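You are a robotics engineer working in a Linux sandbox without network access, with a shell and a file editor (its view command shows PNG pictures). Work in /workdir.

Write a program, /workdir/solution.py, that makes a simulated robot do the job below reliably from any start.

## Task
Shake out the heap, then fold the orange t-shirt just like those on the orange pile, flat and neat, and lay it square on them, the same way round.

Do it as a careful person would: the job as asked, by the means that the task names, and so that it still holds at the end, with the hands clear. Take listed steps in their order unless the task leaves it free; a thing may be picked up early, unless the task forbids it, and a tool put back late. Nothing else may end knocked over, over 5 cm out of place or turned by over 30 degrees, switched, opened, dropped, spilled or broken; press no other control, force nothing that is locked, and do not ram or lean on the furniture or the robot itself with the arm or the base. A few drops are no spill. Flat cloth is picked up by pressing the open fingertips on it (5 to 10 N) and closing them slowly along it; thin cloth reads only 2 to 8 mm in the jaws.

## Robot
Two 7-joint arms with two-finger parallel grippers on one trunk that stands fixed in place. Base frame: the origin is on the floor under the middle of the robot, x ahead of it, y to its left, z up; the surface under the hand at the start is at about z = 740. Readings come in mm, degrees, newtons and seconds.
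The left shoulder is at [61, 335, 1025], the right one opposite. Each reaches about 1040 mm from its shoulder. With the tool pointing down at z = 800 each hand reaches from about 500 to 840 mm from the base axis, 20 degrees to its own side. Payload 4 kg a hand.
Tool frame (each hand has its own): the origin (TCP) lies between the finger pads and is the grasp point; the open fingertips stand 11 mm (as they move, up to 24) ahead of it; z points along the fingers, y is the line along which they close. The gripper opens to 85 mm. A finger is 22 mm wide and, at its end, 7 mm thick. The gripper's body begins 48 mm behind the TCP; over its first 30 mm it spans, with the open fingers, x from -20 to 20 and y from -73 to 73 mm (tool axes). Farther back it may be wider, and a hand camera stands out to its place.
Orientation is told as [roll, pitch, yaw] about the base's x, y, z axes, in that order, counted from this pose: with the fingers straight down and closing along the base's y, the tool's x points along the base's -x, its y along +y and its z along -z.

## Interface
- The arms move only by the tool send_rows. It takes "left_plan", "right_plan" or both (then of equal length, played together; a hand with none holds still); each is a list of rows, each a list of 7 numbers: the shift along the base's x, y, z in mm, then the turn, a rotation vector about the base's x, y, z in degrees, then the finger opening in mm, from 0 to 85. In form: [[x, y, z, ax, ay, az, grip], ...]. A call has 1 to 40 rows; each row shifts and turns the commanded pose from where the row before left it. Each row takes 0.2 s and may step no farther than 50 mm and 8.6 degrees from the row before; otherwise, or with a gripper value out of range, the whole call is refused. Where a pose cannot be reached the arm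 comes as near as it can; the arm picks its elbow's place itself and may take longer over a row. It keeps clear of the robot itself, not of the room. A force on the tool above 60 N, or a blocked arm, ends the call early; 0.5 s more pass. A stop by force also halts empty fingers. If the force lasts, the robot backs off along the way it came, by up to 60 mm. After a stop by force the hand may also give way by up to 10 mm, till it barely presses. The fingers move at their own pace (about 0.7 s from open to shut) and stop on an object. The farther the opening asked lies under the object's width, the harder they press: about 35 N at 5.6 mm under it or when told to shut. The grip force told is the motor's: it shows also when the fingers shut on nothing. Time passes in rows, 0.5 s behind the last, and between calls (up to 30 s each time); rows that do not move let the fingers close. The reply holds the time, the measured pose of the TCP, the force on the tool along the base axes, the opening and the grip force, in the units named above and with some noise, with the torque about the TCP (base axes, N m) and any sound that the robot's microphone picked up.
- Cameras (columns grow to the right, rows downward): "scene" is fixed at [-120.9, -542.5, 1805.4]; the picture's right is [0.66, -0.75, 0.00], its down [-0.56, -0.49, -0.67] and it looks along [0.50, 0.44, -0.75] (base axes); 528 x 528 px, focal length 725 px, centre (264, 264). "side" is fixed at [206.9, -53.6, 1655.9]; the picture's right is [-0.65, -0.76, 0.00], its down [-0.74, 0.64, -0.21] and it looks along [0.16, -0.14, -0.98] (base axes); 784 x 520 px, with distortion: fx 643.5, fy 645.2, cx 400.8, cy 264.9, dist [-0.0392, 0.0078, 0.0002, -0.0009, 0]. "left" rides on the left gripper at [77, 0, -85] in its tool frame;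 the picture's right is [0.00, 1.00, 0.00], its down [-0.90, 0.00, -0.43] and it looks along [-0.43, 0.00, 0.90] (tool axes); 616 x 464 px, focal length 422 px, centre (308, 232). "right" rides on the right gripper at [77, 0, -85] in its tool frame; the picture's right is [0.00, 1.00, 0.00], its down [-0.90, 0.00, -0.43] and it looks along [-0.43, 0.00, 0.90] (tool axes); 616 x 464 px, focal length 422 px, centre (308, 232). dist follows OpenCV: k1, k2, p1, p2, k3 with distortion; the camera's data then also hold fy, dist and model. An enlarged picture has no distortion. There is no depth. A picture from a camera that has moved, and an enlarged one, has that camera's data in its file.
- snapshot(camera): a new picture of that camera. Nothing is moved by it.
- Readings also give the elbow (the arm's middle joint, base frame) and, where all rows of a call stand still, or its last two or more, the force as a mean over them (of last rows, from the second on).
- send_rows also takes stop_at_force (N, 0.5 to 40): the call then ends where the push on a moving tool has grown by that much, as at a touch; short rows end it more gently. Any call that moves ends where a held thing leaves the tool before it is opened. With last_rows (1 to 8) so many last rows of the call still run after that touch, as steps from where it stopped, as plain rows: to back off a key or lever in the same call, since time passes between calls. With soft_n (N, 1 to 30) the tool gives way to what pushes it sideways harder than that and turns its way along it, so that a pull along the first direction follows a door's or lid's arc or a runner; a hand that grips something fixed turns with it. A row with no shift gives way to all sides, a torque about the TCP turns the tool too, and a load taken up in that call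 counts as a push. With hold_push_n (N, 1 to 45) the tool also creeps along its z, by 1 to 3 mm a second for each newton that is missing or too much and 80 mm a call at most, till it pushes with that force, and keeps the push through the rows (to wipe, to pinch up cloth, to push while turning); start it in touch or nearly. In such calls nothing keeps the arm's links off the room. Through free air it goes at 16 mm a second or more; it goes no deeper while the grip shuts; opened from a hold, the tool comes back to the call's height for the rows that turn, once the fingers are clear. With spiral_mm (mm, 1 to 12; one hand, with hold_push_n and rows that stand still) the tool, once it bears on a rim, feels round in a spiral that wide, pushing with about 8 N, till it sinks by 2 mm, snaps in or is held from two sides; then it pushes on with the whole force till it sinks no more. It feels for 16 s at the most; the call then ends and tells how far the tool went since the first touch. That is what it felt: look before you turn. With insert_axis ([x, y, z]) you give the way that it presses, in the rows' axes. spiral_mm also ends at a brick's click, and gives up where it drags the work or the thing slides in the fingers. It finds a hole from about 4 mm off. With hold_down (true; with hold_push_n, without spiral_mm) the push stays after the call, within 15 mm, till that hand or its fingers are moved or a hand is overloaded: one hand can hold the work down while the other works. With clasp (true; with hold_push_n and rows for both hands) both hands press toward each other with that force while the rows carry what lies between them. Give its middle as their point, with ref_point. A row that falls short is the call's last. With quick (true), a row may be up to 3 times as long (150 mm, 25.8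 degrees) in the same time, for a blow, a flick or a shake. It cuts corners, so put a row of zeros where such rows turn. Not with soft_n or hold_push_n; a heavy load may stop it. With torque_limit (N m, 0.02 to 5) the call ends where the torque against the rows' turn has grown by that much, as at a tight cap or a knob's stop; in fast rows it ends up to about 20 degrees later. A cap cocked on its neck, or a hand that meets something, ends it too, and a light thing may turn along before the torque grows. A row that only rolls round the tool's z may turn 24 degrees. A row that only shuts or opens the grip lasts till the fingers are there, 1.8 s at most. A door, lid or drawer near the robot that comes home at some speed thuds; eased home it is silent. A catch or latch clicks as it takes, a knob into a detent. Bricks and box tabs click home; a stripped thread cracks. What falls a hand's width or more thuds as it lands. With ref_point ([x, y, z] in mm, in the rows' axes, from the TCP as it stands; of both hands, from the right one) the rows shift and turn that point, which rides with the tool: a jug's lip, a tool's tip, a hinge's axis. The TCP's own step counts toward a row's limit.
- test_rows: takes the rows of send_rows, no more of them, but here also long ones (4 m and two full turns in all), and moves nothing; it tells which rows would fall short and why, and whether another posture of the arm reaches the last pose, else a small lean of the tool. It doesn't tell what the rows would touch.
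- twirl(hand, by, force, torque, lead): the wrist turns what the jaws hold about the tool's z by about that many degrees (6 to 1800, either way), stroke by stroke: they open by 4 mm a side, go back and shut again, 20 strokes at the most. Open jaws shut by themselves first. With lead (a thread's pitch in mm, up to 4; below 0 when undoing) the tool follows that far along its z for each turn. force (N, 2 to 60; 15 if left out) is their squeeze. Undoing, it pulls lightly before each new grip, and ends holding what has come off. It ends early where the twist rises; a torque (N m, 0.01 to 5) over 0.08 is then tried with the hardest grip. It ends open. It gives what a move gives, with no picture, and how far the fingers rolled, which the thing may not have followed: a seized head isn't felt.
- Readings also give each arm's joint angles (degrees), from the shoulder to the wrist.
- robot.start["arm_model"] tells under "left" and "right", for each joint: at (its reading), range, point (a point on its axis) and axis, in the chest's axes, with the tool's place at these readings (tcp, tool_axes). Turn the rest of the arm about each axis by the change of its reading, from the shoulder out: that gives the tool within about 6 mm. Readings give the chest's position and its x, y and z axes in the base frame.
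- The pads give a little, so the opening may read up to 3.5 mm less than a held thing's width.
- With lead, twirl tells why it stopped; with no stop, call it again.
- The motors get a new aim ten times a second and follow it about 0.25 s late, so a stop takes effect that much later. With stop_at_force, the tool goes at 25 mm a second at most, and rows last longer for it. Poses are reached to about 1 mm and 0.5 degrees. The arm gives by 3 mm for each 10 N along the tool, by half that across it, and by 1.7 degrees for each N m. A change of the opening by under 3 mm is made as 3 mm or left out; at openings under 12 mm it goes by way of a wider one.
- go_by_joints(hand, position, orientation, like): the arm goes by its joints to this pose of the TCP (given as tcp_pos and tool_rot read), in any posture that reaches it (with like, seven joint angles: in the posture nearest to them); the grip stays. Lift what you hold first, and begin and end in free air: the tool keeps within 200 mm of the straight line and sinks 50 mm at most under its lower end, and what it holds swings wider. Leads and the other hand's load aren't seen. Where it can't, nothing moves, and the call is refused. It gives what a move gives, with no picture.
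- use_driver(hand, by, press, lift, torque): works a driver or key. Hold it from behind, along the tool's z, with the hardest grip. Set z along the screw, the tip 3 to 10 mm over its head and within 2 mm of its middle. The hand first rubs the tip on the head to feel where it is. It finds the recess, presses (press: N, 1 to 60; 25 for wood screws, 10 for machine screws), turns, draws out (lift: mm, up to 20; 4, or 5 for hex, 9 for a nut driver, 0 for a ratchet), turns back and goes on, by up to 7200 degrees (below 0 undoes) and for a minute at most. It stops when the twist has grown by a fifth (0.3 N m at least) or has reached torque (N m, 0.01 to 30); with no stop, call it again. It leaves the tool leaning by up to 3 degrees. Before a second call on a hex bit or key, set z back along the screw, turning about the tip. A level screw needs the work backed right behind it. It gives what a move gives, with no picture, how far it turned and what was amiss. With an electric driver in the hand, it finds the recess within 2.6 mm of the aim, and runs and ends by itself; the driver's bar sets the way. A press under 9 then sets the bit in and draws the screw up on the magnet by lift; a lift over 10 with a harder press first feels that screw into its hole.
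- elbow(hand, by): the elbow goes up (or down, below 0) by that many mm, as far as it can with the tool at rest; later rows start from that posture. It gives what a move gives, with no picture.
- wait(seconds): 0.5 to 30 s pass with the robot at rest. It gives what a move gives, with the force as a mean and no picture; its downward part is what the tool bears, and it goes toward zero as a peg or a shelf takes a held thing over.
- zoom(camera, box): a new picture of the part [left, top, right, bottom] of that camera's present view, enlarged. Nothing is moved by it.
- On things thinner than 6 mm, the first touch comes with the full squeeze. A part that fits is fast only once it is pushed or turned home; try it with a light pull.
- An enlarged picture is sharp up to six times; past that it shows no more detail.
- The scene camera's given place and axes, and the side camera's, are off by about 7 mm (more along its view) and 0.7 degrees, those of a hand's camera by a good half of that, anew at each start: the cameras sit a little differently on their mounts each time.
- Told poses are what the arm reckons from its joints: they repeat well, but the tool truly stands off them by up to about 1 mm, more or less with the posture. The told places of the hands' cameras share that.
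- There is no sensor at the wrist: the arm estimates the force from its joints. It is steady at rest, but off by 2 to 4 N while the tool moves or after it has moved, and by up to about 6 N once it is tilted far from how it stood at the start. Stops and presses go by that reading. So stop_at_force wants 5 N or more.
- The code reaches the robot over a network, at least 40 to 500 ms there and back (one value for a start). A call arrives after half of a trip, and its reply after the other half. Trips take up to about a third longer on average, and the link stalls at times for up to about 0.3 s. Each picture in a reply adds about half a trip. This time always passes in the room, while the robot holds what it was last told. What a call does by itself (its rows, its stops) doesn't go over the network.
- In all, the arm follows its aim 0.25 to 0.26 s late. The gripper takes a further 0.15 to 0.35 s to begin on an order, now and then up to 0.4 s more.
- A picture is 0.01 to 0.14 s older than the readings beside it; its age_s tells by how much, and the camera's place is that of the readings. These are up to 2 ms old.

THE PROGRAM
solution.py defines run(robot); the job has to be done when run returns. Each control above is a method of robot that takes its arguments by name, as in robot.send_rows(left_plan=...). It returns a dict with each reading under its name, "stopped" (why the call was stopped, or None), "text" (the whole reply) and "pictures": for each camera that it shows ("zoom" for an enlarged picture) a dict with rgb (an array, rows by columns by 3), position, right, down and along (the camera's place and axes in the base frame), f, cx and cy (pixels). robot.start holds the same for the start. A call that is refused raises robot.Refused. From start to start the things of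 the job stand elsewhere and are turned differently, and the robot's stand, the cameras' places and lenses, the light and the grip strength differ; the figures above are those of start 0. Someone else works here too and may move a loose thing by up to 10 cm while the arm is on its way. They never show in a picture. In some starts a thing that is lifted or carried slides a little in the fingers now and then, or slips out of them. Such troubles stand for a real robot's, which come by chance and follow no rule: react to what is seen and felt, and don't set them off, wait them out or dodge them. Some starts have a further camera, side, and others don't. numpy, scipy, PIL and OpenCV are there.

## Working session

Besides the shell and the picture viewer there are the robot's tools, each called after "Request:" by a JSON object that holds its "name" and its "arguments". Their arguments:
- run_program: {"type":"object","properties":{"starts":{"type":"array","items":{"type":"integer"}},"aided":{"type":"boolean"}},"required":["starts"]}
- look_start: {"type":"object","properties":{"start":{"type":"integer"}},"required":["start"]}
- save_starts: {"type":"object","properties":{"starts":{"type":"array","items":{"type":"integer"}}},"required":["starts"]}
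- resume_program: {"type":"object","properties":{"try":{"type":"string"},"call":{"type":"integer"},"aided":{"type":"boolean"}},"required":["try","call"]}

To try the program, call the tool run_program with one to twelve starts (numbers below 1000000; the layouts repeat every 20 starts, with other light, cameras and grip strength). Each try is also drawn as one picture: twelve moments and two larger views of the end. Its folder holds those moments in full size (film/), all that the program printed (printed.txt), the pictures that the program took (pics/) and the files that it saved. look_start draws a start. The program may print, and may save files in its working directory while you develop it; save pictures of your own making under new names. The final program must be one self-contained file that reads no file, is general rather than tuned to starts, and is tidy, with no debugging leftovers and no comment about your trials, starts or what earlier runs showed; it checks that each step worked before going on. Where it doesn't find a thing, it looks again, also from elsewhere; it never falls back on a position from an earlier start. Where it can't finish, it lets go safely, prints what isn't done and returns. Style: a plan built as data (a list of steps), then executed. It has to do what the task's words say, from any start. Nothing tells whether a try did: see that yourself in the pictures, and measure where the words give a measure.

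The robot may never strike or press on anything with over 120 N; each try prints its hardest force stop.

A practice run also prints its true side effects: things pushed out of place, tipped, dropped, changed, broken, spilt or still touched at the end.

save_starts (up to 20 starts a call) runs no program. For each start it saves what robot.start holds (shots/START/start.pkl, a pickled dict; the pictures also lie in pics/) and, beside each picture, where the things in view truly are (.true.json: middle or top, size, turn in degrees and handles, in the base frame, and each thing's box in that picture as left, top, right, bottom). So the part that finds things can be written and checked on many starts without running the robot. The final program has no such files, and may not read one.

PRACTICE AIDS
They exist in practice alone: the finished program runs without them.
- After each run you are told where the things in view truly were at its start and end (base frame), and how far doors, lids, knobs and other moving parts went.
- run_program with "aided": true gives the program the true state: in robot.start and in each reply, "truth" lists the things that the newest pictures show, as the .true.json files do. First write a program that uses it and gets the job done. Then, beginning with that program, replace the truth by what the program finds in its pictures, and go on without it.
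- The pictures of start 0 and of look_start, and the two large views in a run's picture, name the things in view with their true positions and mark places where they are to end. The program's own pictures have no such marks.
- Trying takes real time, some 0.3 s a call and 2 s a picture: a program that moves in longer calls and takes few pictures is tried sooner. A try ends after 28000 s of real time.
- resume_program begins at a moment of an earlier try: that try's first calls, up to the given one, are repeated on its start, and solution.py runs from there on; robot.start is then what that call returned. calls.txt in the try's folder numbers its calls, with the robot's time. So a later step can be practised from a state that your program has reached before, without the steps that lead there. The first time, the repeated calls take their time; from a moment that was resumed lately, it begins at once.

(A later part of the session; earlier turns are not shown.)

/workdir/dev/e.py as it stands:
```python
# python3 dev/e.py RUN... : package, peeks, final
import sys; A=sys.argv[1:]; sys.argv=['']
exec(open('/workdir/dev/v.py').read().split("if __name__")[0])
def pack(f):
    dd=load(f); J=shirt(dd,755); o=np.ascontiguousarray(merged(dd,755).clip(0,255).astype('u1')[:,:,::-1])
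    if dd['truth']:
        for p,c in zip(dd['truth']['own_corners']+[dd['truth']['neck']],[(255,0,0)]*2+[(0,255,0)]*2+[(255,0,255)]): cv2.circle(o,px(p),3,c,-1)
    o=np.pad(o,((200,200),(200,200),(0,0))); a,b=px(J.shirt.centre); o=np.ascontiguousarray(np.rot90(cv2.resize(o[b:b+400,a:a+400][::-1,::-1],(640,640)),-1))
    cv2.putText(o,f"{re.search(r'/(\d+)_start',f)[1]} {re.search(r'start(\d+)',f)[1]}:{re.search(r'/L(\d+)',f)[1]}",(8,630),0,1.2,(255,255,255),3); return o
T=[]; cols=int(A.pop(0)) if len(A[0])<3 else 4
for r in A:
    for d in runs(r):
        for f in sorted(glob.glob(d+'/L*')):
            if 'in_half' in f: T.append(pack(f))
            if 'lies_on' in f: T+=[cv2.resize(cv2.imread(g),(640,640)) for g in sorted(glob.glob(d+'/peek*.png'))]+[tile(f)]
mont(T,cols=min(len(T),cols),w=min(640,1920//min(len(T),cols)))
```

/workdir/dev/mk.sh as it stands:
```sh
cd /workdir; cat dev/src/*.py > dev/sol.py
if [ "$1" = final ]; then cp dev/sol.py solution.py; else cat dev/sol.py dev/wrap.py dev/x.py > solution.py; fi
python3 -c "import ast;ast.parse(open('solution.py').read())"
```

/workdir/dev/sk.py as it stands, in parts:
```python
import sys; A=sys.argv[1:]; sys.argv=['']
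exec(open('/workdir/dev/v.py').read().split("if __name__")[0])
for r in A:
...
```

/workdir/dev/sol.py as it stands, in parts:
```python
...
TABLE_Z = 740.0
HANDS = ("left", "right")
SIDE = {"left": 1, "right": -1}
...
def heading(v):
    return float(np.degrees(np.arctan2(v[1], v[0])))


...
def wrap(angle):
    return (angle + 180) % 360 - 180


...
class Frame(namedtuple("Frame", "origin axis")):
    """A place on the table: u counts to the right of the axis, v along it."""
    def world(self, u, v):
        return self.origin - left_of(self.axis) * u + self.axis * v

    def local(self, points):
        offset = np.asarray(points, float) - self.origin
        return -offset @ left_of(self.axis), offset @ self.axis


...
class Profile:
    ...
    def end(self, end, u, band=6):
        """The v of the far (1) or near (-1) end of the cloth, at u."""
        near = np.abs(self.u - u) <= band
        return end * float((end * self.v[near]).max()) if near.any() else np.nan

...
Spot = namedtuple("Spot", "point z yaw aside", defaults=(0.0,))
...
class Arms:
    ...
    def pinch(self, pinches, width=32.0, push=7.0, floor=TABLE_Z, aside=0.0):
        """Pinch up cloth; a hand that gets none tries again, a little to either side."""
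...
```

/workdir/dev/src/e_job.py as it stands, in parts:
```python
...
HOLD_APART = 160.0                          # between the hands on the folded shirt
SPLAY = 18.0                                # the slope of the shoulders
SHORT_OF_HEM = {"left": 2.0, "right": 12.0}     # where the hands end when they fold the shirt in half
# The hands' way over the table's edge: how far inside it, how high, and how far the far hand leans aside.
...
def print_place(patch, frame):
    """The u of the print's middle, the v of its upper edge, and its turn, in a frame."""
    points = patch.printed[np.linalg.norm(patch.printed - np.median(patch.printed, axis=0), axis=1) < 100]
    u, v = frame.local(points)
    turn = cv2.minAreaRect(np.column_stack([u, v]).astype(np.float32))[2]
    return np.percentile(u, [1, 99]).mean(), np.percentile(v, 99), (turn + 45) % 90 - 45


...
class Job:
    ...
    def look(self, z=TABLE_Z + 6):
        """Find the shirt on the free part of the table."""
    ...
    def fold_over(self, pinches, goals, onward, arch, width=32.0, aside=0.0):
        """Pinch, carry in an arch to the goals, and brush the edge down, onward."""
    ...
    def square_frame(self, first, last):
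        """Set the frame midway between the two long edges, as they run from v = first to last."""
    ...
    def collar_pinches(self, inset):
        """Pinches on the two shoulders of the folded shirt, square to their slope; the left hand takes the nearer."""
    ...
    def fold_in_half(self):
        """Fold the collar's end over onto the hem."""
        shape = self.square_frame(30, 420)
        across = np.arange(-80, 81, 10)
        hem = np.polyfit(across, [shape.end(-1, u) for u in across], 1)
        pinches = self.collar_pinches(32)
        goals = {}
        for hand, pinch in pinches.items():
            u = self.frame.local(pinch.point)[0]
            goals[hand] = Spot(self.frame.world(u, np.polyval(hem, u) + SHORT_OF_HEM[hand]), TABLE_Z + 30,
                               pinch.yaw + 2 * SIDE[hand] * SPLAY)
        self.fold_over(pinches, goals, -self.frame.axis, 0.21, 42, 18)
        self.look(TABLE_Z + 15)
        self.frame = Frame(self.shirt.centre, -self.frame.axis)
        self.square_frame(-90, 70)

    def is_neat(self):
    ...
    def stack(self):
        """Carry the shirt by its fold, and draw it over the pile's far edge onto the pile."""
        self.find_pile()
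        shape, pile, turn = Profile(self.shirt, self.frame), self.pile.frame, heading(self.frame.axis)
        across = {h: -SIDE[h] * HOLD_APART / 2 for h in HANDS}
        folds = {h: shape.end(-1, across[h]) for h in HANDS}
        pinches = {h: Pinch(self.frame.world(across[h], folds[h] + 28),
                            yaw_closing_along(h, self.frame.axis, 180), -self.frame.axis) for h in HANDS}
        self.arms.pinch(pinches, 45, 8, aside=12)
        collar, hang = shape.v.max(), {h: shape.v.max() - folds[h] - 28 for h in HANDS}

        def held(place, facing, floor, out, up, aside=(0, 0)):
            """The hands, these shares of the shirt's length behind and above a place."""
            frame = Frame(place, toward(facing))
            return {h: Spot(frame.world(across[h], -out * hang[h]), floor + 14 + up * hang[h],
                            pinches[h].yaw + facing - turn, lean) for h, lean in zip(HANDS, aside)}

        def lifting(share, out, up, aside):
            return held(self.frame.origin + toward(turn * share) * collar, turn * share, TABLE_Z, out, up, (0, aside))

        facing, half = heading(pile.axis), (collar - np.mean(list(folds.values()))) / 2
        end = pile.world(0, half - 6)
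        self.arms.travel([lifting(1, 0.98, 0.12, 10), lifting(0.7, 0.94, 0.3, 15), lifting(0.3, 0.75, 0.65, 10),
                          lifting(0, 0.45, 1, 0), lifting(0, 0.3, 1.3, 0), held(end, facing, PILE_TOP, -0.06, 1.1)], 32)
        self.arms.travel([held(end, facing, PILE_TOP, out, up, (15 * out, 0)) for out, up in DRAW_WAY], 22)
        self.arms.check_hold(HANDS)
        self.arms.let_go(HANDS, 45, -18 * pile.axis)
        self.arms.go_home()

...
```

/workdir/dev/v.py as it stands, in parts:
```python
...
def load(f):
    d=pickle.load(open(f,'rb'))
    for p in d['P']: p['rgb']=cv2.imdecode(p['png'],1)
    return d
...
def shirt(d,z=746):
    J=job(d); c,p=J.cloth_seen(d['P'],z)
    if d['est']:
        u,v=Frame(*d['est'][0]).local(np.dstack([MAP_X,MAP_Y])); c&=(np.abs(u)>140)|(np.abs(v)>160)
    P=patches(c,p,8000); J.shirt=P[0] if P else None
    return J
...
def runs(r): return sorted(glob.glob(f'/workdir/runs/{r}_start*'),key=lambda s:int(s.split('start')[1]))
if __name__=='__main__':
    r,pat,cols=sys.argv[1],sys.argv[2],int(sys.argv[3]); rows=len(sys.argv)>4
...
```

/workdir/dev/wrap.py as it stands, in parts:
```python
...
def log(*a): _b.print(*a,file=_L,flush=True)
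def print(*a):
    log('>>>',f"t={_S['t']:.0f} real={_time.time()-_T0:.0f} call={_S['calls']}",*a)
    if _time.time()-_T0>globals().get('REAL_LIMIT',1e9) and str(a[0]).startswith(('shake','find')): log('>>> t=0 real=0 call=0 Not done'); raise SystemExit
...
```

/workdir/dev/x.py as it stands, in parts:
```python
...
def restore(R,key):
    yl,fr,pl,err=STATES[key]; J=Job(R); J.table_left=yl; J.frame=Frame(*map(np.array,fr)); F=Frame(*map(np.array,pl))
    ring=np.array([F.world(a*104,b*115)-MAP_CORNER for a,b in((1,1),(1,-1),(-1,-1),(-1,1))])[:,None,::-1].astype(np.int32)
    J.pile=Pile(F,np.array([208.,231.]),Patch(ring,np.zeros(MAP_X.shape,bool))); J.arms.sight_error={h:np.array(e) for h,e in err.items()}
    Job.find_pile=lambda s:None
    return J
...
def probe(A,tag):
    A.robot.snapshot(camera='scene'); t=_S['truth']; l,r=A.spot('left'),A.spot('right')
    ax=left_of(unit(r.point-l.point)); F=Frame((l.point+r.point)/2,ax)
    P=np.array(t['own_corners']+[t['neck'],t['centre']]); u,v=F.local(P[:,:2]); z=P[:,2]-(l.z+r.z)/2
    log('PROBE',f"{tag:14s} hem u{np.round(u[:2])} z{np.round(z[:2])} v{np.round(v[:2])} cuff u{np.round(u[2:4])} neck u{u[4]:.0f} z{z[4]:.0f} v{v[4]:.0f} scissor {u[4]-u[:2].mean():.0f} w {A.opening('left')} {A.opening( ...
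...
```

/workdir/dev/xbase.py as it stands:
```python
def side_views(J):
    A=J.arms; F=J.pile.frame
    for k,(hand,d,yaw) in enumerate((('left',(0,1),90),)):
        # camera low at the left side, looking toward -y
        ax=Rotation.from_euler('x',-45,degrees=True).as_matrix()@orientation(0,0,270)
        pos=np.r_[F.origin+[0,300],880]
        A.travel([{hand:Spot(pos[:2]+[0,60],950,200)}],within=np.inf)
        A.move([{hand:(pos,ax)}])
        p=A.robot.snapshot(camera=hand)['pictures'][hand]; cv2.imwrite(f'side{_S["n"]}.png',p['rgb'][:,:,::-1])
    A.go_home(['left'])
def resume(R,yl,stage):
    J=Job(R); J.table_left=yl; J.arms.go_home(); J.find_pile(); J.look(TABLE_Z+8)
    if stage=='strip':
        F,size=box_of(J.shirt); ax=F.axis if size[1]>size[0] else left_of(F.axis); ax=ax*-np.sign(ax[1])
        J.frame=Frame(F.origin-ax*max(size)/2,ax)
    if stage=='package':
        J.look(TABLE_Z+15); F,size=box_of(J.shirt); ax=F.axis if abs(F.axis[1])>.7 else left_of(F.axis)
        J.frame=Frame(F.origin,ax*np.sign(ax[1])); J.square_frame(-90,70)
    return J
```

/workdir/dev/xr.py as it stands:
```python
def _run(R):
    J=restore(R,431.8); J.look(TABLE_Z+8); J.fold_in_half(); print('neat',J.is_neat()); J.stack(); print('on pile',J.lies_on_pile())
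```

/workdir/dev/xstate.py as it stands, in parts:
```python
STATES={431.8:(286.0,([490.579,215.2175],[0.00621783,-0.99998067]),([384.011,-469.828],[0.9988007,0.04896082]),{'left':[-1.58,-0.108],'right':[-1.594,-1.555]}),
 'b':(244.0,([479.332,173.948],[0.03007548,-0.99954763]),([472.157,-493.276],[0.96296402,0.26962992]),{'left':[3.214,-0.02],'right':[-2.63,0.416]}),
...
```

```bash
cd /workdir; python3 dev/m.py 040; grep '>>>\|PROBE\|Error' runs/040_start32/log.txt
```

```text
32:02 PACK 197x238 fill 0.92 v[-114,124] print [ 9. -5.  4.] w [195, 191, 189] | hem v[106. 103.] neck [ -9. 119.] c[-4. -5.] top 779.0
>>> t=487 real=98 call=20 neat None
PROBE hang           hem u[-25.  28.] z[-219. -213.] v[-10. -23.] cuff u[-61.  27.] neck u-24 z-209 v30 scissor -25 w 6.9 6.4
PROBE Rfwd25         hem u[-22.  29.] z[-220. -213.] v[-0. -6.] cuff u[-57.  27.] neck u-16 z-208 v38 scissor -20 w 6.9 6.0
PROBE base           hem u[-28.  24.] z[-221. -215.] v[ -2. -18.] cuff u[-60.  24.] neck u-24 z-209 v35 scissor -23 w 6.9 6.0
PROBE Lfwd25         hem u[-30.  21.] z[-219. -215.] v[  6. -17.] cuff u[-65.  21.] neck u-32 z-204 v44 scissor -28 w 6.4 6.0
PROBE base           hem u[-24.  26.] z[-221. -216.] v[ -1. -18.] cuff u[-59.  24.] neck u-24 z-209 v35 scissor -25 w 6.4 6.0
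PROBE Raside30       hem u[-17.  25.] z[-220. -204.] v[ -4. -29.] cuff u[-48.  28.] neck u-13 z-207 v32 scissor -17 w 6.4 6.0
PROBE base           hem u[-30.  30.] z[-223. -216.] v[ -4. -18.] cuff u[-55.  23.] neck u-22 z-209 v36 scissor -22 w 6.4 6.0
PROBE Laside30       hem u[-31.  23.] z[-213. -217.] v[ -9. -20.] cuff u[-56.  17.] neck u-34 z-201 v17 scissor -30 w 6.4 6.0
PROBE both30         hem u[-10.  34.] z[-209. -204.] v[-14. -38.] cuff u[-41.  27.] neck u-17 z-199 v9 scissor -30 w 6.4 6.0
PROBE base           hem u[-39.  36.] z[-225. -219.] v[ -1. -16.] cuff u[-41.  13.] neck u-21 z-209 v37 scissor -20 w 6.4 6.0
PROBE Ryaw+20        hem u[-40.  35.] z[-225. -220.] v[ -3. -22.] cuff u[-41.  12.] neck u-26 z-211 v33 scissor -23 w 6.4 6.0
PROBE Ryaw-20        hem u[-37.  35.] z[-225. -218.] v[  2. -13.] cuff u[-37.  13.] neck u-20 z-209 v38 scissor -19 w 6.4 6.0
PROBE Lyaw+20        hem u[-38.  35.] z[-225. -219.] v[  2. -21.] cuff u[-39.  11.] neck u-26 z-210 v35 scissor -24 w 6.4 6.0
PROBE Lyaw-20        hem u[-38.  35.] z[-225. -219.] v[ -3. -22.] cuff u[-36.  10.] neck u-23 z-212 v29 scissor -21 w 6.4 6.0
PROBE base           hem u[-38.  36.] z[-225. -219.] v[ -2. -21.] cuff u[-35.  11.] neck u-23 z-211 v36 scissor -22 w 6.4 6.0
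PROBE Rup15          hem u[-30.  47.] z[-231. -212.] v[ -1. -24.] cuff u[-20.  15.] neck u-6 z-211 v39 scissor -14 w 6.4 6.0
PROBE Lup15          hem u[-46.  24.] z[-218. -225.] v[ -4. -19.] cuff u[-42.  -0.] neck u-40 z-208 v27 scissor -29 w 6.4 6.0
PROBE base           hem u[-34.  38.] z[-223. -220.] v[ -1. -25.] cuff u[-25.   9.] neck u-24 z-211 v36 scissor -26 w 6.4 6.0
PROBE span-10        hem u[-34.  38.] z[-225. -219.] v[ -2. -29.] cuff u[-22.  10.] neck u-22 z-212 v36 scissor -24 w 6.4 6.0
PROBE span+8         hem u[-38.  36.] z[-223. -218.] v[  1. -26.] cuff u[-25.   5.] neck u-24 z-210 v35 scissor -24 w 6.4 6.0
PROBE base           hem u[-37.  39.] z[-224. -218.] v[ -0. -27.] cuff u[-23.   6.] neck u-23 z-210 v36 scissor -24 w 6.4 6.0
```

```bash
cd /workdir; sed -i 's/self.fold_over(pinches, goals, -self.frame.axis, 0.21, 42, 18)/self.fold_over(pinches, goals, -self.frame.axis, HALF_ARCH, 42, 18)/; s/^SPLAY = 18.0 /HALF_ARCH = 0.21\nSPLAY = 18.0 /' dev/src/e_job.py
cat > dev/xh.py <<'E'
def _run(R):
    J=restore(R,KEY); J.look(TABLE_Z+8); J.fold_in_half(); print('neat',J.is_neat())
KEY=431.8
E
cat > dev/var.sh <<'E'
# var.sh base-file 'overrides'
cd /workdir; cat dev/xstate.py dev/xbase.py dev/$1 > dev/x.py; echo "$2" >> dev/x.py; echo "log('VARIANT','''$2''')" >> dev/x.py; bash dev/mk.sh
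E
cat > dev/hs.py <<'E'
import sys; A=sys.argv[1:]; sys.argv=['']
exec(open('/workdir/dev/v.py').read().split("if __name__")[0])
for r in A:
  for dd in runs(r):
    F_=sorted(glob.glob(dd+'/L*')); var=[l.strip()[8:] for l in open(dd+'/log.txt') if 'VARIANT' in l]
    for k,f in enumerate(F_):
        if 'in_half' not in f: continue
        d=load(f); J=shirt(d,755); B0=J.frame; t=d['truth']; t0=load(F_[k-1])['truth']
        slide=np.array(B0.local(np.array(t['own_corners'])[:2,:2])).mean(1)-np.array(B0.local(np.array(t0['own_corners'])[:2,:2])).mean(1)
        n0=B0.local(t0['neck'][:2])[0]
        J.frame=Frame(J.shirt.centre,-B0.axis); S=J.square_frame(-90,70); F=J.frame; m,top,turn=print_place(J.shirt,F)
        us=np.arange(-70,71,10); sk=np.degrees(np.polyfit(us,[S.end(-1,u) for u in us],1)[0])
        hem=F.local(np.array(t['own_corners'])[:2,:2]); neck=F.local(t['neck'][:2])
        print(f"{dd.split('/')[-1].replace('_start',':')} rot {wrap(heading(F.axis)-heading(-B0.axis)):5.1f} slide {np.round(slide)} size {np.ptp(S.u):.0f}x{np.ptp(S.v):.0f} fill {J.shirt.area/np.ptp(S.u)/np.ptp(S.v):.2f} skew {sk:4.1f} print {m:3.0f} {turn:4.1f} fold-print {top-S.v.min():.0f} neck {-n0:.0f}->{np.round(neck)} hem {np.round(hem[0])} {np.round(hem[1])} top {t['top_z']:.0f}",*var)
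E
python3 dev/hs.py 032 037 038 039 040
bash dev/var.sh xh.py 'HALF_ARCH=0.33; SHORT_OF_HEM.update(left=4,right=8)'
```

```text
032:20 rot   1.7 slide [ -2. -37.] size 203x246 fill 0.90 skew  2.0 print  -2  2.2 fold-print 120 neck -2->[ -3. 112.] hem [-15.  26.] [104. 103.] top 790
032:22 rot  -1.2 slide [ -1. -22.] size 197x235 fill 0.94 skew  0.4 print  11  1.8 fold-print 114 neck -3->[  2. 106.] hem [-23.  15.] [105.  95.] top 778
032:23 rot   0.6 slide [  1. -21.] size 192x239 fill 0.93 skew -0.2 print  -6 -0.5 fold-print 116 neck -3->[ -4. 110.] hem [-7. 32.] [111. 100.] top 781
032:25 rot  -1.8 slide [ -6. -26.] size 188x231 fill 0.95 skew -0.5 print   7  3.9 fold-print 110 neck -3->[ -8. 116.] hem [-4. 26.] [101. 101.] top 792
032:25 rot  -1.8 slide [ -2. -23.] size 195x238 fill 0.89 skew  1.4 print  -3  2.3 fold-print 117 neck -11->[-12. 115.] hem [-15.  13.] [98. 99.] top 783
032:26 rot  -0.4 slide [ -3. -37.] size 208x229 fill 0.93 skew -0.5 print   3  2.2 fold-print 102 neck -3->[  1. 101.] hem [-21.  22.] [111. 102.] top 798
032:30 rot  -2.3 slide [  1. -22.] size 219x239 fill 0.89 skew  0.8 print   3  1.9 fold-print 113 neck 4->[ -2. 114.] hem [-13.  36.] [108. 104.] top 782
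032:32 rot   1.4 slide [  2. -20.] size 196x239 fill 0.92 skew  2.3 print   9  4.4 fold-print 115 neck -2->[ -4. 119.] hem [-21.  21.] [105. 102.] top 783
032:33 rot   0.7 slide [  1. -21.] size 212x229 fill 0.92 skew -1.5 print   7 -0.9 fold-print 109 neck -6->[ 1. 67.] hem [-7. 21.] [98. 92.] top 794
032:36 rot  -1.2 slide [ -5. -13.] size 198x234 fill 0.91 skew  2.2 print   3  5.5 fold-print 120 neck -5->[-7. 78.] hem [-23.  27.] [99. 88.] top 786
032:39 rot   1.7 slide [ -2. -27.] size 204x236 fill 0.91 skew -1.7 print   3  0.1 fold-print 117 neck 0->[ -6. 101.] hem [-17.  32.] [112.  98.] top 781
037:100 rot  -4.5 slide [ -6. -31.] size 185x239 fill 0.91 skew  1.2 print   5  3.4 fold-print 121 neck 3->[ -9. 108.] hem [-39.   2.] [102. 100.] top 786
037:101 rot  -8.8 slide [ -8. -36.] size 196x241 fill 0.91 skew -1.4 print  -7 -1.2 fold-print 121 neck -10->[ -3. 101.] hem [-14.  18.] [113.  92.] top 789
037:102 rot  -5.5 slide [ -2. -21.] size 197x242 fill 0.91 skew  0.2 print  12  4.0 fold-print 117 neck -2->[ -8. 110.] hem [-18.  16.] [102.  97.] top 781
037:103 rot   3.1 slide [  7. -26.] size 181x232 fill 0.94 skew  1.4 print  17  0.1 fold-print 114 neck 11->[ 25. 102.] hem [-21.   1.] [ 98. 113.] top 785
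037:104 rot -10.3 slide [-12. -41.] size 183x233 fill 0.93 skew -3.3 print  13 -2.8 fold-print 108 neck 9->[ 12. 102.] hem [-20.  15.] [111. 111.] top 794
037:106 rot  -9.1 slide [-14. -38.] size 199x227 fill 0.96 skew  0.6 print   4  3.1 fold-print 105 neck 1->[-7. 97.] hem [-18.  23.] [109. 101.] top 782
037:107 rot -14.6 slide [-25. -52.] size 192x236 fill 0.94 skew  0.5 print   5  2.7 fold-print 100 neck 4->[-15.  87.] hem [-27.  19.] [115. 109.] top 781
037:108 rot -12.8 slide [-11. -37.] size 199x231 fill 0.85 skew -7.5 print   9 -9.5 fold-print 129 neck 11->[25. 64.] hem [-6. 27.] [105.  98.] top 796
037:109 rot  -1.7 slide [  2. -29.] size 197x226 fill 0.95 skew  1.0 print   6  2.9 fold-print 119 neck 1->[ 3. 82.] hem [-38.  10.] [102.  94.] top 788
037:109 rot   4.4 slide [  7. -36.] size 186x231 fill 0.93 skew -0.2 print   6 -1.1 fold-print 111 neck 9->[ 14. 103.] hem [-15.  11.] [106. 114.] top 789
037:110 rot   0.8 slide [ -4. -33.] size 188x240 fill 0.92 skew  1.2 print -12  1.5 fold-print 120 neck -3->[-13. 112.] hem [-19.  15.] [106. 104.] top 779
037:111 rot  -1.6 slide [ -5. -32.] size 194x230 fill 0.94 skew -0.3 print   5  3.6 fold-print 115 neck -1->[ -1. 109.] hem [-31.  16.] [ 98. 101.] top 787
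038:32 rot -10.2 slide [-17. -31.] size 204x234 fill 0.92 skew -2.9 print   8  2.6 fold-print 101 neck -2->[-1. 86.] hem [-14.  30.] [111. 105.] top 784
039:32 rot  -3.6 slide [ -4. -18.] size 199x242 fill 0.91 skew -0.0 print  10  4.3 fold-print 115 neck -2->[ -5. 120.] hem [-18.  23.] [99. 95.] top 783
040:32 rot  -5.0 slide [ -6. -32.] size 197x238 fill 0.92 skew  1.2 print   9  4.1 fold-print 109 neck -2->[ -9. 119.] hem [-23.  20.] [106. 103.] top 779
```

Request:
{"name": "resume_program", "arguments": {"try": "032_start32", "call": 166, "aided": true}}

```text
start 32: the program ran to its end; ended at 484 s after 19 calls; force stops 0; side effects: none; picture: runs/041_start32/film.png
truly, at the start (base frame, mm): orange t-shirt middle [418.0, -38.0, 775.0], its own corners (two of the hem, then the upper outer ends) [[499.0, -42.0, 742.0], [423.0, -61.0, 741.0], [401.0, 60.0, 741.0], [479.0, -111.0, 743.0]], the middle of its top edge [327.0, 15.0, 741.0], 17% lying open; folded orange t-shirt middle [383.0, -469.0, 771.0], turned -85.0 degrees; folded orange t-shirt middle [395.0, -461.0, 750.0], turned -88.0 degrees
truly, at the end (base frame, mm): orange t-shirt middle [485.0, 123.0, 755.0], its own corners (two of the hem, then the upper outer ends) [[472.0, 219.0, 753.0], [515.0, 213.0, 745.0], [423.0, 166.0, 765.0], [453.0, 90.0, 753.0]], the middle of its top edge [490.0, 257.0, 743.0], 26% lying open; folded orange t-shirt middle [383.0, -469.0, 771.0], turned -85.0 degrees; folded orange t-shirt middle [395.0, -461.0, 750.0], turned -88.0 degrees; yellow plug middle [439.0, -849.0, 745.0], turned -90.0 degrees
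truly, parts that move: door lever turns from 0 (shut) to 40 (open) degrees: -0 at the start, -0 to -0 on the way, -0 at the end
t 483.6
```

```bash
cd /workdir; python3 dev/hs.py 041; grep '>>>' runs/041*/log.txt; grep 'fold_over' runs/041*/log.txt | sed 's/ j\[[^]]*\]//g; s/ r=[0-9]*//' | cut -c1-220
```

```text
041:32 rot  -1.0 slide [-1. -3.] size 197x245 fill 0.92 skew -1.0 print  10  1.6 fold-print 122 neck -2->[  0. 129.] hem [-18.  25.] [91. 85.] top 779 HALF_ARCH=0.33; SHORT_OF_HEM.update(left=4,right=8)
>>> t=484 real=109 call=19 neat None
#7  travel<close_on<pinch<fold_over<fold_in_half t=446.8  | l [ 412 -225  789] [  0   0 163] F[-0.3, 1.2, -1.6] w42.4 | r [ 583 -230  790] [   0    0 -161] F[2.0, -1.5, 0.1] w41.6 
#8  sink<close_on<pinch<fold_over<fold_in_half t=449.1  | l [ 412 -226  768] [  0   0 163] F[0.0, 1.4, 1.7] w42.4 | r [ 584 -229  768] [   0    0 -161] F[1.1, 0.1, 0.4] w42.0 
#9  close_on<pinch<fold_over<fold_in_half t=452.6  | l [ 419 -210  768] [  0   0 163] F[1.5, -1.3, 6.7] w4.1 | r [ 579 -212  769] [   0    0 -161] F[1.4, 0.0, 6.3] w4.1 
#10  travel<fold_over<fold_in_half t=458.8  | l [409 221 785] [   0    0 -161] F[1.3, 0.0, 1.4] w3.2 | r [567 208 787] [ -6   3 163] F[0.9, -1.6, 2.6] w4.1 
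#11  set_grip<let_go<fold_over<fold_in_half t=460.3  | l [409 221 786] [  -1    0 -161] F[1.2, -0.8, 0.1] w16.0 | r [567 208 787] [ -6   3 163] F[0.9, -1.5, 2.3] w16.0 
#12  let_go<fold_over<fold_in_half t=464.8  | l [409 252 896] [  -1    0 -161] F[0.7, 0.4, -2.1] w28.0 | r [561 234 891] [ -7   3 163] F[-0.3, -0.5, 0.2] w28.0 ['right hand out of reach, approached as far as the arm can:
#13  travel<go_home<fold_over<fold_in_half t=470.9  | l [ 400  501 1023] [  0   0 110] F[0.5, -0.3, -0.6] w85.3 | r [ 401 -499 1022] [   0    0 -110] F[0.5, 1.0, 0.3] w85.3 
```

```bash
cd /workdir; bash dev/var.sh xr.py 'HALF_ARCH=0.40; SHORT_OF_HEM.update(left=26,right=26)'
```

```text
(no output)
```

Request:
{"name": "resume_program", "arguments": {"try": "032_start32", "call": 166, "aided": true}}

```text
start 32: the program ran to its end; ended at 534 s after 34 calls; force stops 0; side effects: none; picture: runs/042_start32/film.png
truly, at the start (base frame, mm): orange t-shirt middle [418.0, -38.0, 775.0], its own corners (two of the hem, then the upper outer ends) [[499.0, -42.0, 742.0], [423.0, -61.0, 741.0], [401.0, 60.0, 741.0], [479.0, -111.0, 743.0]], the middle of its top edge [327.0, 15.0, 741.0], 17% lying open; folded orange t-shirt middle [383.0, -469.0, 771.0], turned -85.0 degrees; folded orange t-shirt middle [395.0, -461.0, 750.0], turned -88.0 degrees
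truly, at the end (base frame, mm): orange t-shirt middle [384.0, -472.0, 795.0], its own corners (two of the hem, then the upper outer ends) [[482.0, -467.0, 791.0], [477.0, -510.0, 792.0], [459.0, -441.0, 798.0], [360.0, -435.0, 796.0]], the middle of its top edge [508.0, -452.0, 788.0], 28% lying open; folded orange t-shirt middle [383.0, -469.0, 771.0], turned -85.0 degrees; folded orange t-shirt middle [395.0, -461.0, 750.0], turned -88.0 degrees; yellow plug middle [439.0, -849.0, 745.0], turned -90.0 degrees
truly, parts that move: door lever turns from 0 (shut) to 40 (open) degrees: -0 at the start, -0 to -0 on the way, -0 at the end
t 534.2
```

```bash
cd /workdir; bash dev/var.sh xr.py 'HALF_ARCH=0.33; SHORT_OF_HEM.update(left=26,right=26)'
```

```text
(no output)
```

Request:
{"name": "resume_program", "arguments": {"try": "032_start32", "call": 166, "aided": true}}

```text
start 32: the program ran to its end; ended at 536 s after 34 calls; force stops 0; side effects: none; picture: runs/043_start32/film.png
truly, at the start (base frame, mm): orange t-shirt middle [418.0, -38.0, 775.0], its own corners (two of the hem, then the upper outer ends) [[499.0, -42.0, 742.0], [423.0, -61.0, 741.0], [401.0, 60.0, 741.0], [479.0, -111.0, 743.0]], the middle of its top edge [327.0, 15.0, 741.0], 17% lying open; folded orange t-shirt middle [383.0, -469.0, 771.0], turned -85.0 degrees; folded orange t-shirt middle [395.0, -461.0, 750.0], turned -88.0 degrees
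truly, at the end (base frame, mm): orange t-shirt middle [384.0, -471.0, 794.0], its own corners (two of the hem, then the upper outer ends) [[497.0, -440.0, 792.0], [483.0, -511.0, 798.0], [472.0, -467.0, 790.0], [413.0, -477.0, 792.0]], the middle of its top edge [505.0, -451.0, 792.0], 29% lying open; folded orange t-shirt middle [383.0, -469.0, 771.0], turned -85.0 degrees; folded orange t-shirt middle [395.0, -461.0, 750.0], turned -88.0 degrees; yellow plug middle [439.0, -849.0, 745.0], turned -90.0 degrees
truly, parts that move: door lever turns from 0 (shut) to 40 (open) degrees: -0 at the start, -0 to -0 on the way, -0 at the end
t 535.6
```

```bash
cd /workdir; python3 dev/hs.py 042 043; python3 dev/m.py 042 043 | grep PILE; grep -h '>>>' runs/04[23]*/log.txt; python3 dev/e.py 3 041 042 043
```

```text
042:32 rot  -0.9 slide [-1.  1.] size 200x225 fill 0.93 skew -0.0 print  10  3.2 fold-print 114 neck -2->[-0. 83.] hem [-17.  24.] [103.  99.] top 790 HALF_ARCH=0.40; SHORT_OF_HEM.update(left=26,right=26)
043:32 rot  -0.7 slide [-1. -1.] size 201x238 fill 0.92 skew -0.6 print  11  3.4 fold-print 114 neck -2->[  3. 120.] hem [-15.  25.] [102.  97.] top 781 HALF_ARCH=0.33; SHORT_OF_HEM.update(left=26,right=26)
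32:03 PILE seen u[-108,115] v[-109,129] print [6. 2. 3.] | est-true [1. 1.] -2.2 | corners u[-92.  95. 119. -82.] v[-104. -111.  111.  113.] c[3. 1.] hem u,v[ 7. 49. 99. 90.] neck [ -6. 126.] top 819.0
32:03 PILE seen u[-121,115] v[-112,130] print [ 9. -3.  2.] | est-true [1. 1.] -2.2 | corners u[-94.  93. 121. -87.] v[-105. -111.  104.  119.] c[2. 1.] hem u,v[-19.  51. 116.  96.] neck [ -7. 123.] top 820.0
>>> t=487 real=78 call=20 neat None
>>> t=534 real=189 call=34 on pile None
>>> t=483 real=106 call=19 neat None
>>> t=536 real=243 call=34 on pile None
```

View /workdir/dev/o.jpg

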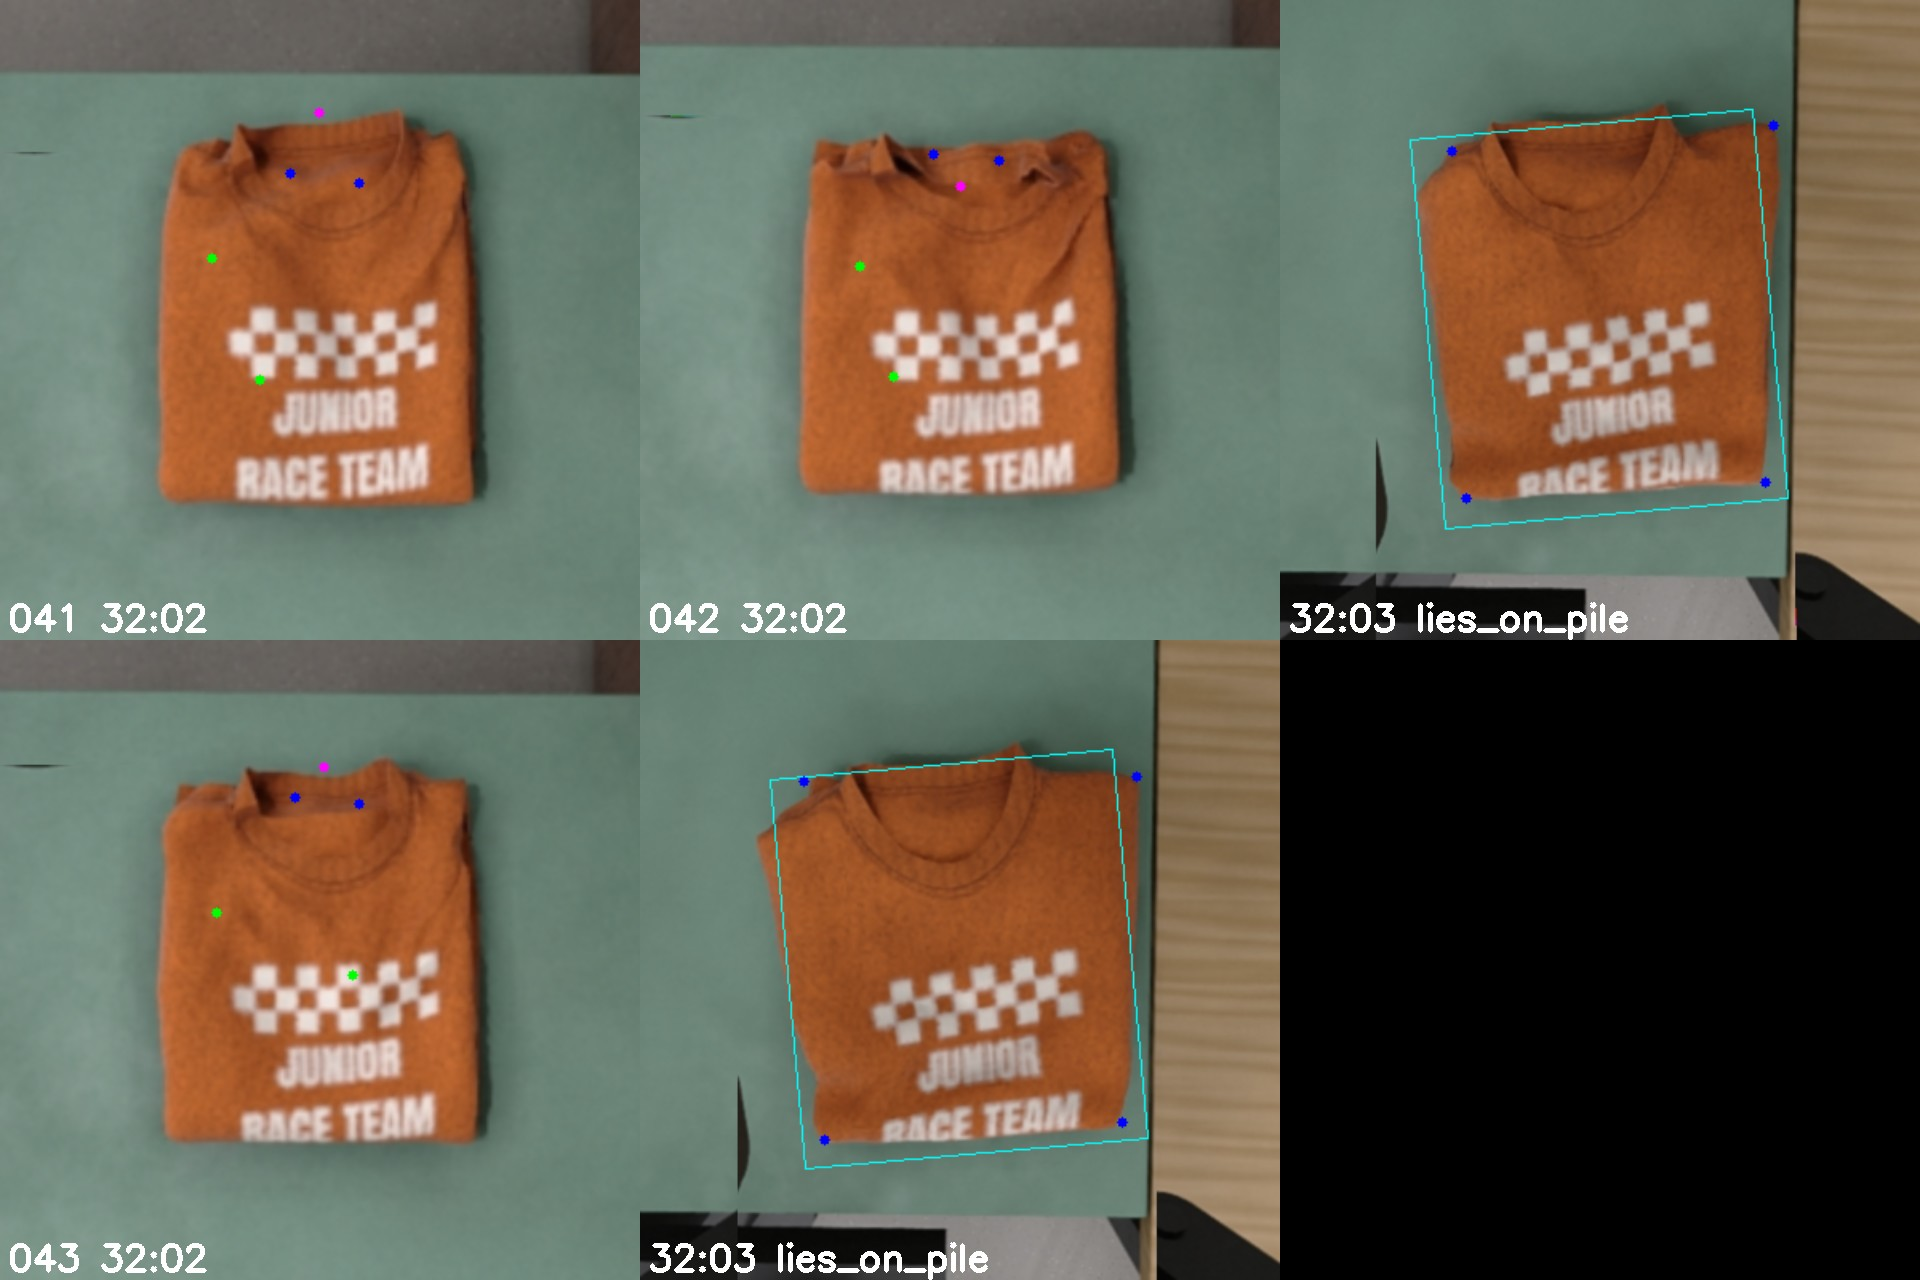

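```bash
cd /workdir; python3 - <<'E'
s=open('dev/src/e_job.py').read()
old=s[s.index("        across = np.arange(-80, 81, 10)\n"):s.index("        self.fold_over(pinches, goals, -self.frame.axis")]
new='''        hem = np.mean([shape.end(-1, u) for u in range(-80, 81, 10)])
        pinches = self.collar_pinches(32)
        places = {h: self.frame.local(pinch.point) for h, pinch in pinches.items()}
        fold = (hem + SHORT_OF_HEM + np.mean([v for _, v in places.values()])) / 2
        goals = {h: Spot(self.frame.world(u, 2 * fold - v), TABLE_Z + 30, pinches[h].yaw + 2 * SIDE[h] * SPLAY)
                 for h, (u, v) in places.items()}
'''
s=s.replace(old,new)
s=s.replace('SHORT_OF_HEM = {"left": 2.0, "right": 12.0}     # where the hands end when they fold the shirt in half','SHORT_OF_HEM = 16.0                         # where the hands end when they fold the shirt in half\nTILT = 8.0                                  # the right hand holds the folded shirt this much higher; it hangs to the left')
s=s.replace("collar, hang = shape.v.max(), {h: shape.v.max() - folds[h] - 28 for h in HANDS}","collar = shape.v.max()\n        hang = {h: collar - folds[h] - 28 - SIDE[h] * TILT / 2 for h in HANDS}")
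s=s.replace("HALF_ARCH = 0.21","HALF_ARCH = 0.27")
open('dev/src/e_job.py','w').write(s)
E
sed -i 's/(\[384.011,-469.828\],\[0.9988007,0.04896082\])/([383.5,-469.3],[0.99619,0.08716])/' dev/xstate.py
bash dev/var.sh xr.py 'HALF_ARCH=0.27'
```

```text
(no output)
```

Request:
{"name": "resume_program", "arguments": {"try": "032_start32", "call": 166, "aided": true}}

```text
start 32: the program ran to its end; ended at 532 s after 34 calls; force stops 0; side effects: none; picture: runs/044_start32/film.png
truly, at the start (base frame, mm): orange t-shirt middle [418.0, -38.0, 775.0], its own corners (two of the hem, then the upper outer ends) [[499.0, -42.0, 742.0], [423.0, -61.0, 741.0], [401.0, 60.0, 741.0], [479.0, -111.0, 743.0]], the middle of its top edge [327.0, 15.0, 741.0], 17% lying open; folded orange t-shirt middle [383.0, -469.0, 771.0], turned -85.0 degrees; folded orange t-shirt middle [395.0, -461.0, 750.0], turned -88.0 degrees
truly, at the end (base frame, mm): orange t-shirt middle [383.0, -472.0, 794.0], its own corners (two of the hem, then the upper outer ends) [[485.0, -441.0, 787.0], [484.0, -536.0, 790.0], [476.0, -468.0, 788.0], [407.0, -480.0, 794.0]], the middle of its top edge [501.0, -436.0, 789.0], 29% lying open; folded orange t-shirt middle [383.0, -469.0, 771.0], turned -85.0 degrees; folded orange t-shirt middle [395.0, -461.0, 750.0], turned -88.0 degrees; yellow plug middle [439.0, -849.0, 745.0], turned -90.0 degrees
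truly, parts that move: door lever turns from 0 (shut) to 40 (open) degrees: -0 at the start, -0 to -0 on the way, -0 at the end
t 531.9
```

```bash
cd /workdir; bash dev/var.sh xr.py 'HALF_ARCH=0.24; SHORT_OF_HEM=10'
```

```text
(no output)
```

Request:
{"name": "resume_program", "arguments": {"try": "032_start32", "call": 166, "aided": true}}

```text
start 32: the program ran to its end; ended at 533 s after 34 calls; force stops 0; side effects: none; picture: runs/045_start32/film.png
truly, at the start (base frame, mm): orange t-shirt middle [418.0, -38.0, 775.0], its own corners (two of the hem, then the upper outer ends) [[499.0, -42.0, 742.0], [423.0, -61.0, 741.0], [401.0, 60.0, 741.0], [479.0, -111.0, 743.0]], the middle of its top edge [327.0, 15.0, 741.0], 17% lying open; folded orange t-shirt middle [383.0, -469.0, 771.0], turned -85.0 degrees; folded orange t-shirt middle [395.0, -461.0, 750.0], turned -88.0 degrees
truly, at the end (base frame, mm): orange t-shirt middle [380.0, -470.0, 795.0], its own corners (two of the hem, then the upper outer ends) [[490.0, -438.0, 794.0], [488.0, -514.0, 787.0], [446.0, -430.0, 805.0], [396.0, -482.0, 786.0]], the middle of its top edge [499.0, -443.0, 792.0], 28% lying open; folded orange t-shirt middle [383.0, -469.0, 771.0], turned -85.0 degrees; folded orange t-shirt middle [395.0, -461.0, 750.0], turned -88.0 degrees; yellow plug middle [439.0, -849.0, 745.0], turned -90.0 degrees
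truly, parts that move: door lever turns from 0 (shut) to 40 (open) degrees: -0 at the start, -0 to -0 on the way, -0 at the end
t 532.4
```

```bash
cd /workdir; python3 dev/hs.py 044 045; python3 dev/m.py 044 045 | grep PILE; grep -h '>>>' runs/04[45]*/log.txt; python3 dev/e.py 4 044 045
```

```text
044:32 rot   1.5 slide [-1. -5.] size 197x240 fill 0.92 skew -0.3 print  10  3.9 fold-print 116 neck -2->[ -1. 120.] hem [-14.  25.] [97. 92.] top 786 HALF_ARCH=0.27
045:32 rot   1.3 slide [ -1. -17.] size 194x230 fill 0.93 skew  1.9 print  11  3.3 fold-print 116 neck -2->[-1. 87.] hem [-18.  22.] [103.  99.] top 790 HALF_ARCH=0.24; SHORT_OF_HEM=10
32:03 PILE seen u[-119,126] v[-114,129] print [ 3. -1.  2.] | est-true [0. 0.] 0.0 | corners u[-102.   92.  126. -117.] v[-104. -113.  109.   93.] c[ 3. -0.] hem u,v[-19.  76. 104.  95.] neck [-23. 120.] top 822.0
32:03 PILE seen u[-108,111] v[-113,126] print [ 5. -4.  3.] | est-true [0. 0.] 0.0 | corners u[-89.  96. 115. -82.] v[-111. -109.  105.  126.] c[ 1. -3.] hem u,v[-22.  54. 109. 101.] neck [-16. 118.] top 818.0
>>> t=481 real=75 call=19 neat None
>>> t=532 real=241 call=34 on pile None
>>> t=486 real=75 call=20 neat None
>>> t=532 real=180 call=34 on pile None
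```

View /workdir/dev/o.jpg

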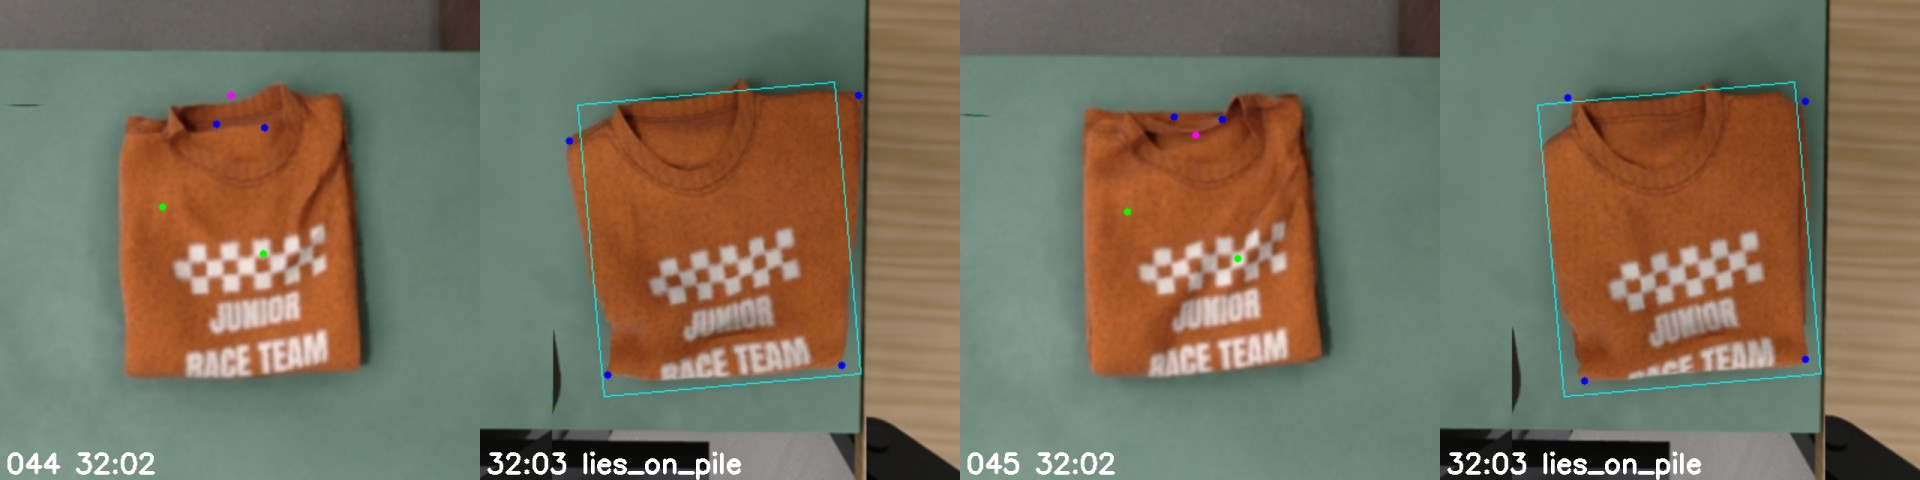

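```bash
cd /workdir; ls -t dev | head -60 | tr '\n' ' '; echo; for r in $(ls runs | cut -c1-3 | sort -u); do echo -n "$r:$(ls -d runs/${r}_* | wc -l) "; done; echo; grep -l -i 'collar' dev/x*.py dev/*.md 2>/dev/null; grep -h VARIANT runs/0[12]*/log.txt runs/03[0-6]*/log.txt | sort | uniq -c | head -30
```

```text
o.jpg sol.py x.py xstate.py hs.py var.sh xh.py src xp2.py xprobe.py xr.py sk.py o2.jpg o1.jpg t4.py sv.py t3.py sol_old.py up.py m.py e.py t2.py wrap.py res.py xbase.py e_job_collarhold.py lg.sh t.py o0.jpg pairs.py fit2.py ds.pkl ds.py g.py sum.sh fake.py v.py mk.sh tfit.py e13.py e12.py e11.py e10.py base5.py e9.py e8.py e7.py show.sh e6.py base4.py e5.py e4.py base3.py viewlook.py e3.py base2.py e2.py base1.py kin.py mont.py 
002:1 003:4 004:12 005:1 006:1 007:1 008:1 009:1 010:1 011:1 012:1 013:1 014:12 015:1 016:12 017:1 018:12 019:2 020:1 021:1 022:1 023:1 024:12 025:1 026:12 027:1 028:1 029:1 030:1 031:1 032:12 033:1 034:1 035:1 036:1 037:12 038:1 039:1 040:1 041:1 042:1 043:1 044:1 045:1 
     12 VARIANT 0
     25 VARIANT 1
      4 VARIANT 130.0
      8 VARIANT 150.0
```

```bash
cd /workdir; sed -n '/def stack/,/def lies_on/p' dev/e_job_collarhold.py | head -50; for r in 027 028 029 030 031; do echo == $r; grep -h '>>>' runs/${r}_*/log.txt | cut -c1-100; grep -h 'close_on<pinch<stack t\|pinch<stack t' runs/${r}_*/log.txt | tail -1| sed 's/ j\[[^]]*\]//g; s/ r=[0-9]*//' | cut -c1-200; done; python3 dev/e.py 6 027 028 029 030 031
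```

```text
    def stack(self):
        """Carry the shirt by its open end, so that nothing can unfold, and lay it on the pile, fold first."""
        self.find_pile()
        shape, pile = Profile(self.shirt, self.frame), self.pile.frame
        fold = np.mean([shape.end(-1, u) for u in (-70, 0, 70)])
        half = (shape.v.max() - fold) / 2
        pinches = self.collar_pinches(36)
        self.arms.pinch(pinches, 54, 8)
        turn = heading(self.frame.axis)
        hang = {h: self.frame.local(p.point)[1] - fold for h, p in pinches.items()}

        def held(place, facing, floor, out, up, aside=(0, 0)):
            """The hands, when the fold is at a place and they are these shares of the length before and above it."""
            frame = Frame(place, toward(facing))
            return {h: Spot(frame.world(-SIDE[h] * HOLD_APART / 2, out * hang[h]), floor + 14 + up * hang[h],
                            pinches[h].yaw + facing - turn, lean) for h, lean in zip(HANDS, aside)}

        here, facing = self.frame.world(0, fold), heading(pile.axis)
        landing, final = pile.world(0, -half - 18), pile.world(0, -half)
        self.arms.travel([held(here, turn, TABLE_Z, 0.96, 0.2, (0, 10)),
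                          held(here + [0, 30], turn * 0.9, TABLE_Z, 0.7, 0.7, (0, 20)),
                          held(here + [0, 120], turn * 0.6, TABLE_Z, 0, 1.15, (0, 15)),
                          held(here + [-30, 60], facing, PILE_TOP, 0, 1.15),
                          held(landing, facing, PILE_TOP, 0, 1.15, (22, 0))], 32)
        self.arms.travel([held(landing, facing, PILE_TOP, out, up, (22 * up, 0))
                          for out, up in ((0, 1.02), (0.26, 0.93), (0.62, 0.66), (0.9, 0.3), (1, 0.1))]
                         + [held(final, facing, PILE_TOP, 1, 0.04)], 22)
        self.arms.check_hold(HANDS)
        self.arms.let_go(HANDS, 45, 22 * pile.axis)
        self.arms.go_home()

    def lies_on_pile(self):
== 027
== 028
>>> t=431 real=79 call=31 None
#40  pinch<stack t=451.4  | l [415 117 771] [   0    0 -160] F[0.4, 2.6, 17.6] w4.3 | r [576 126 772] [ -1   1 164] F[-1.1, 0.7, 10.7] w2.3 
== 029
== 030
== 031
#27  pinch<stack t=479.3  | l [420 -46 771] [   0    0 -178] F[1.2, -3.7, 9.7] w7.9 | r [578 -40 766] [   0    1 -178] F[-2.7, -0.3, 8.8] w30.1 
```

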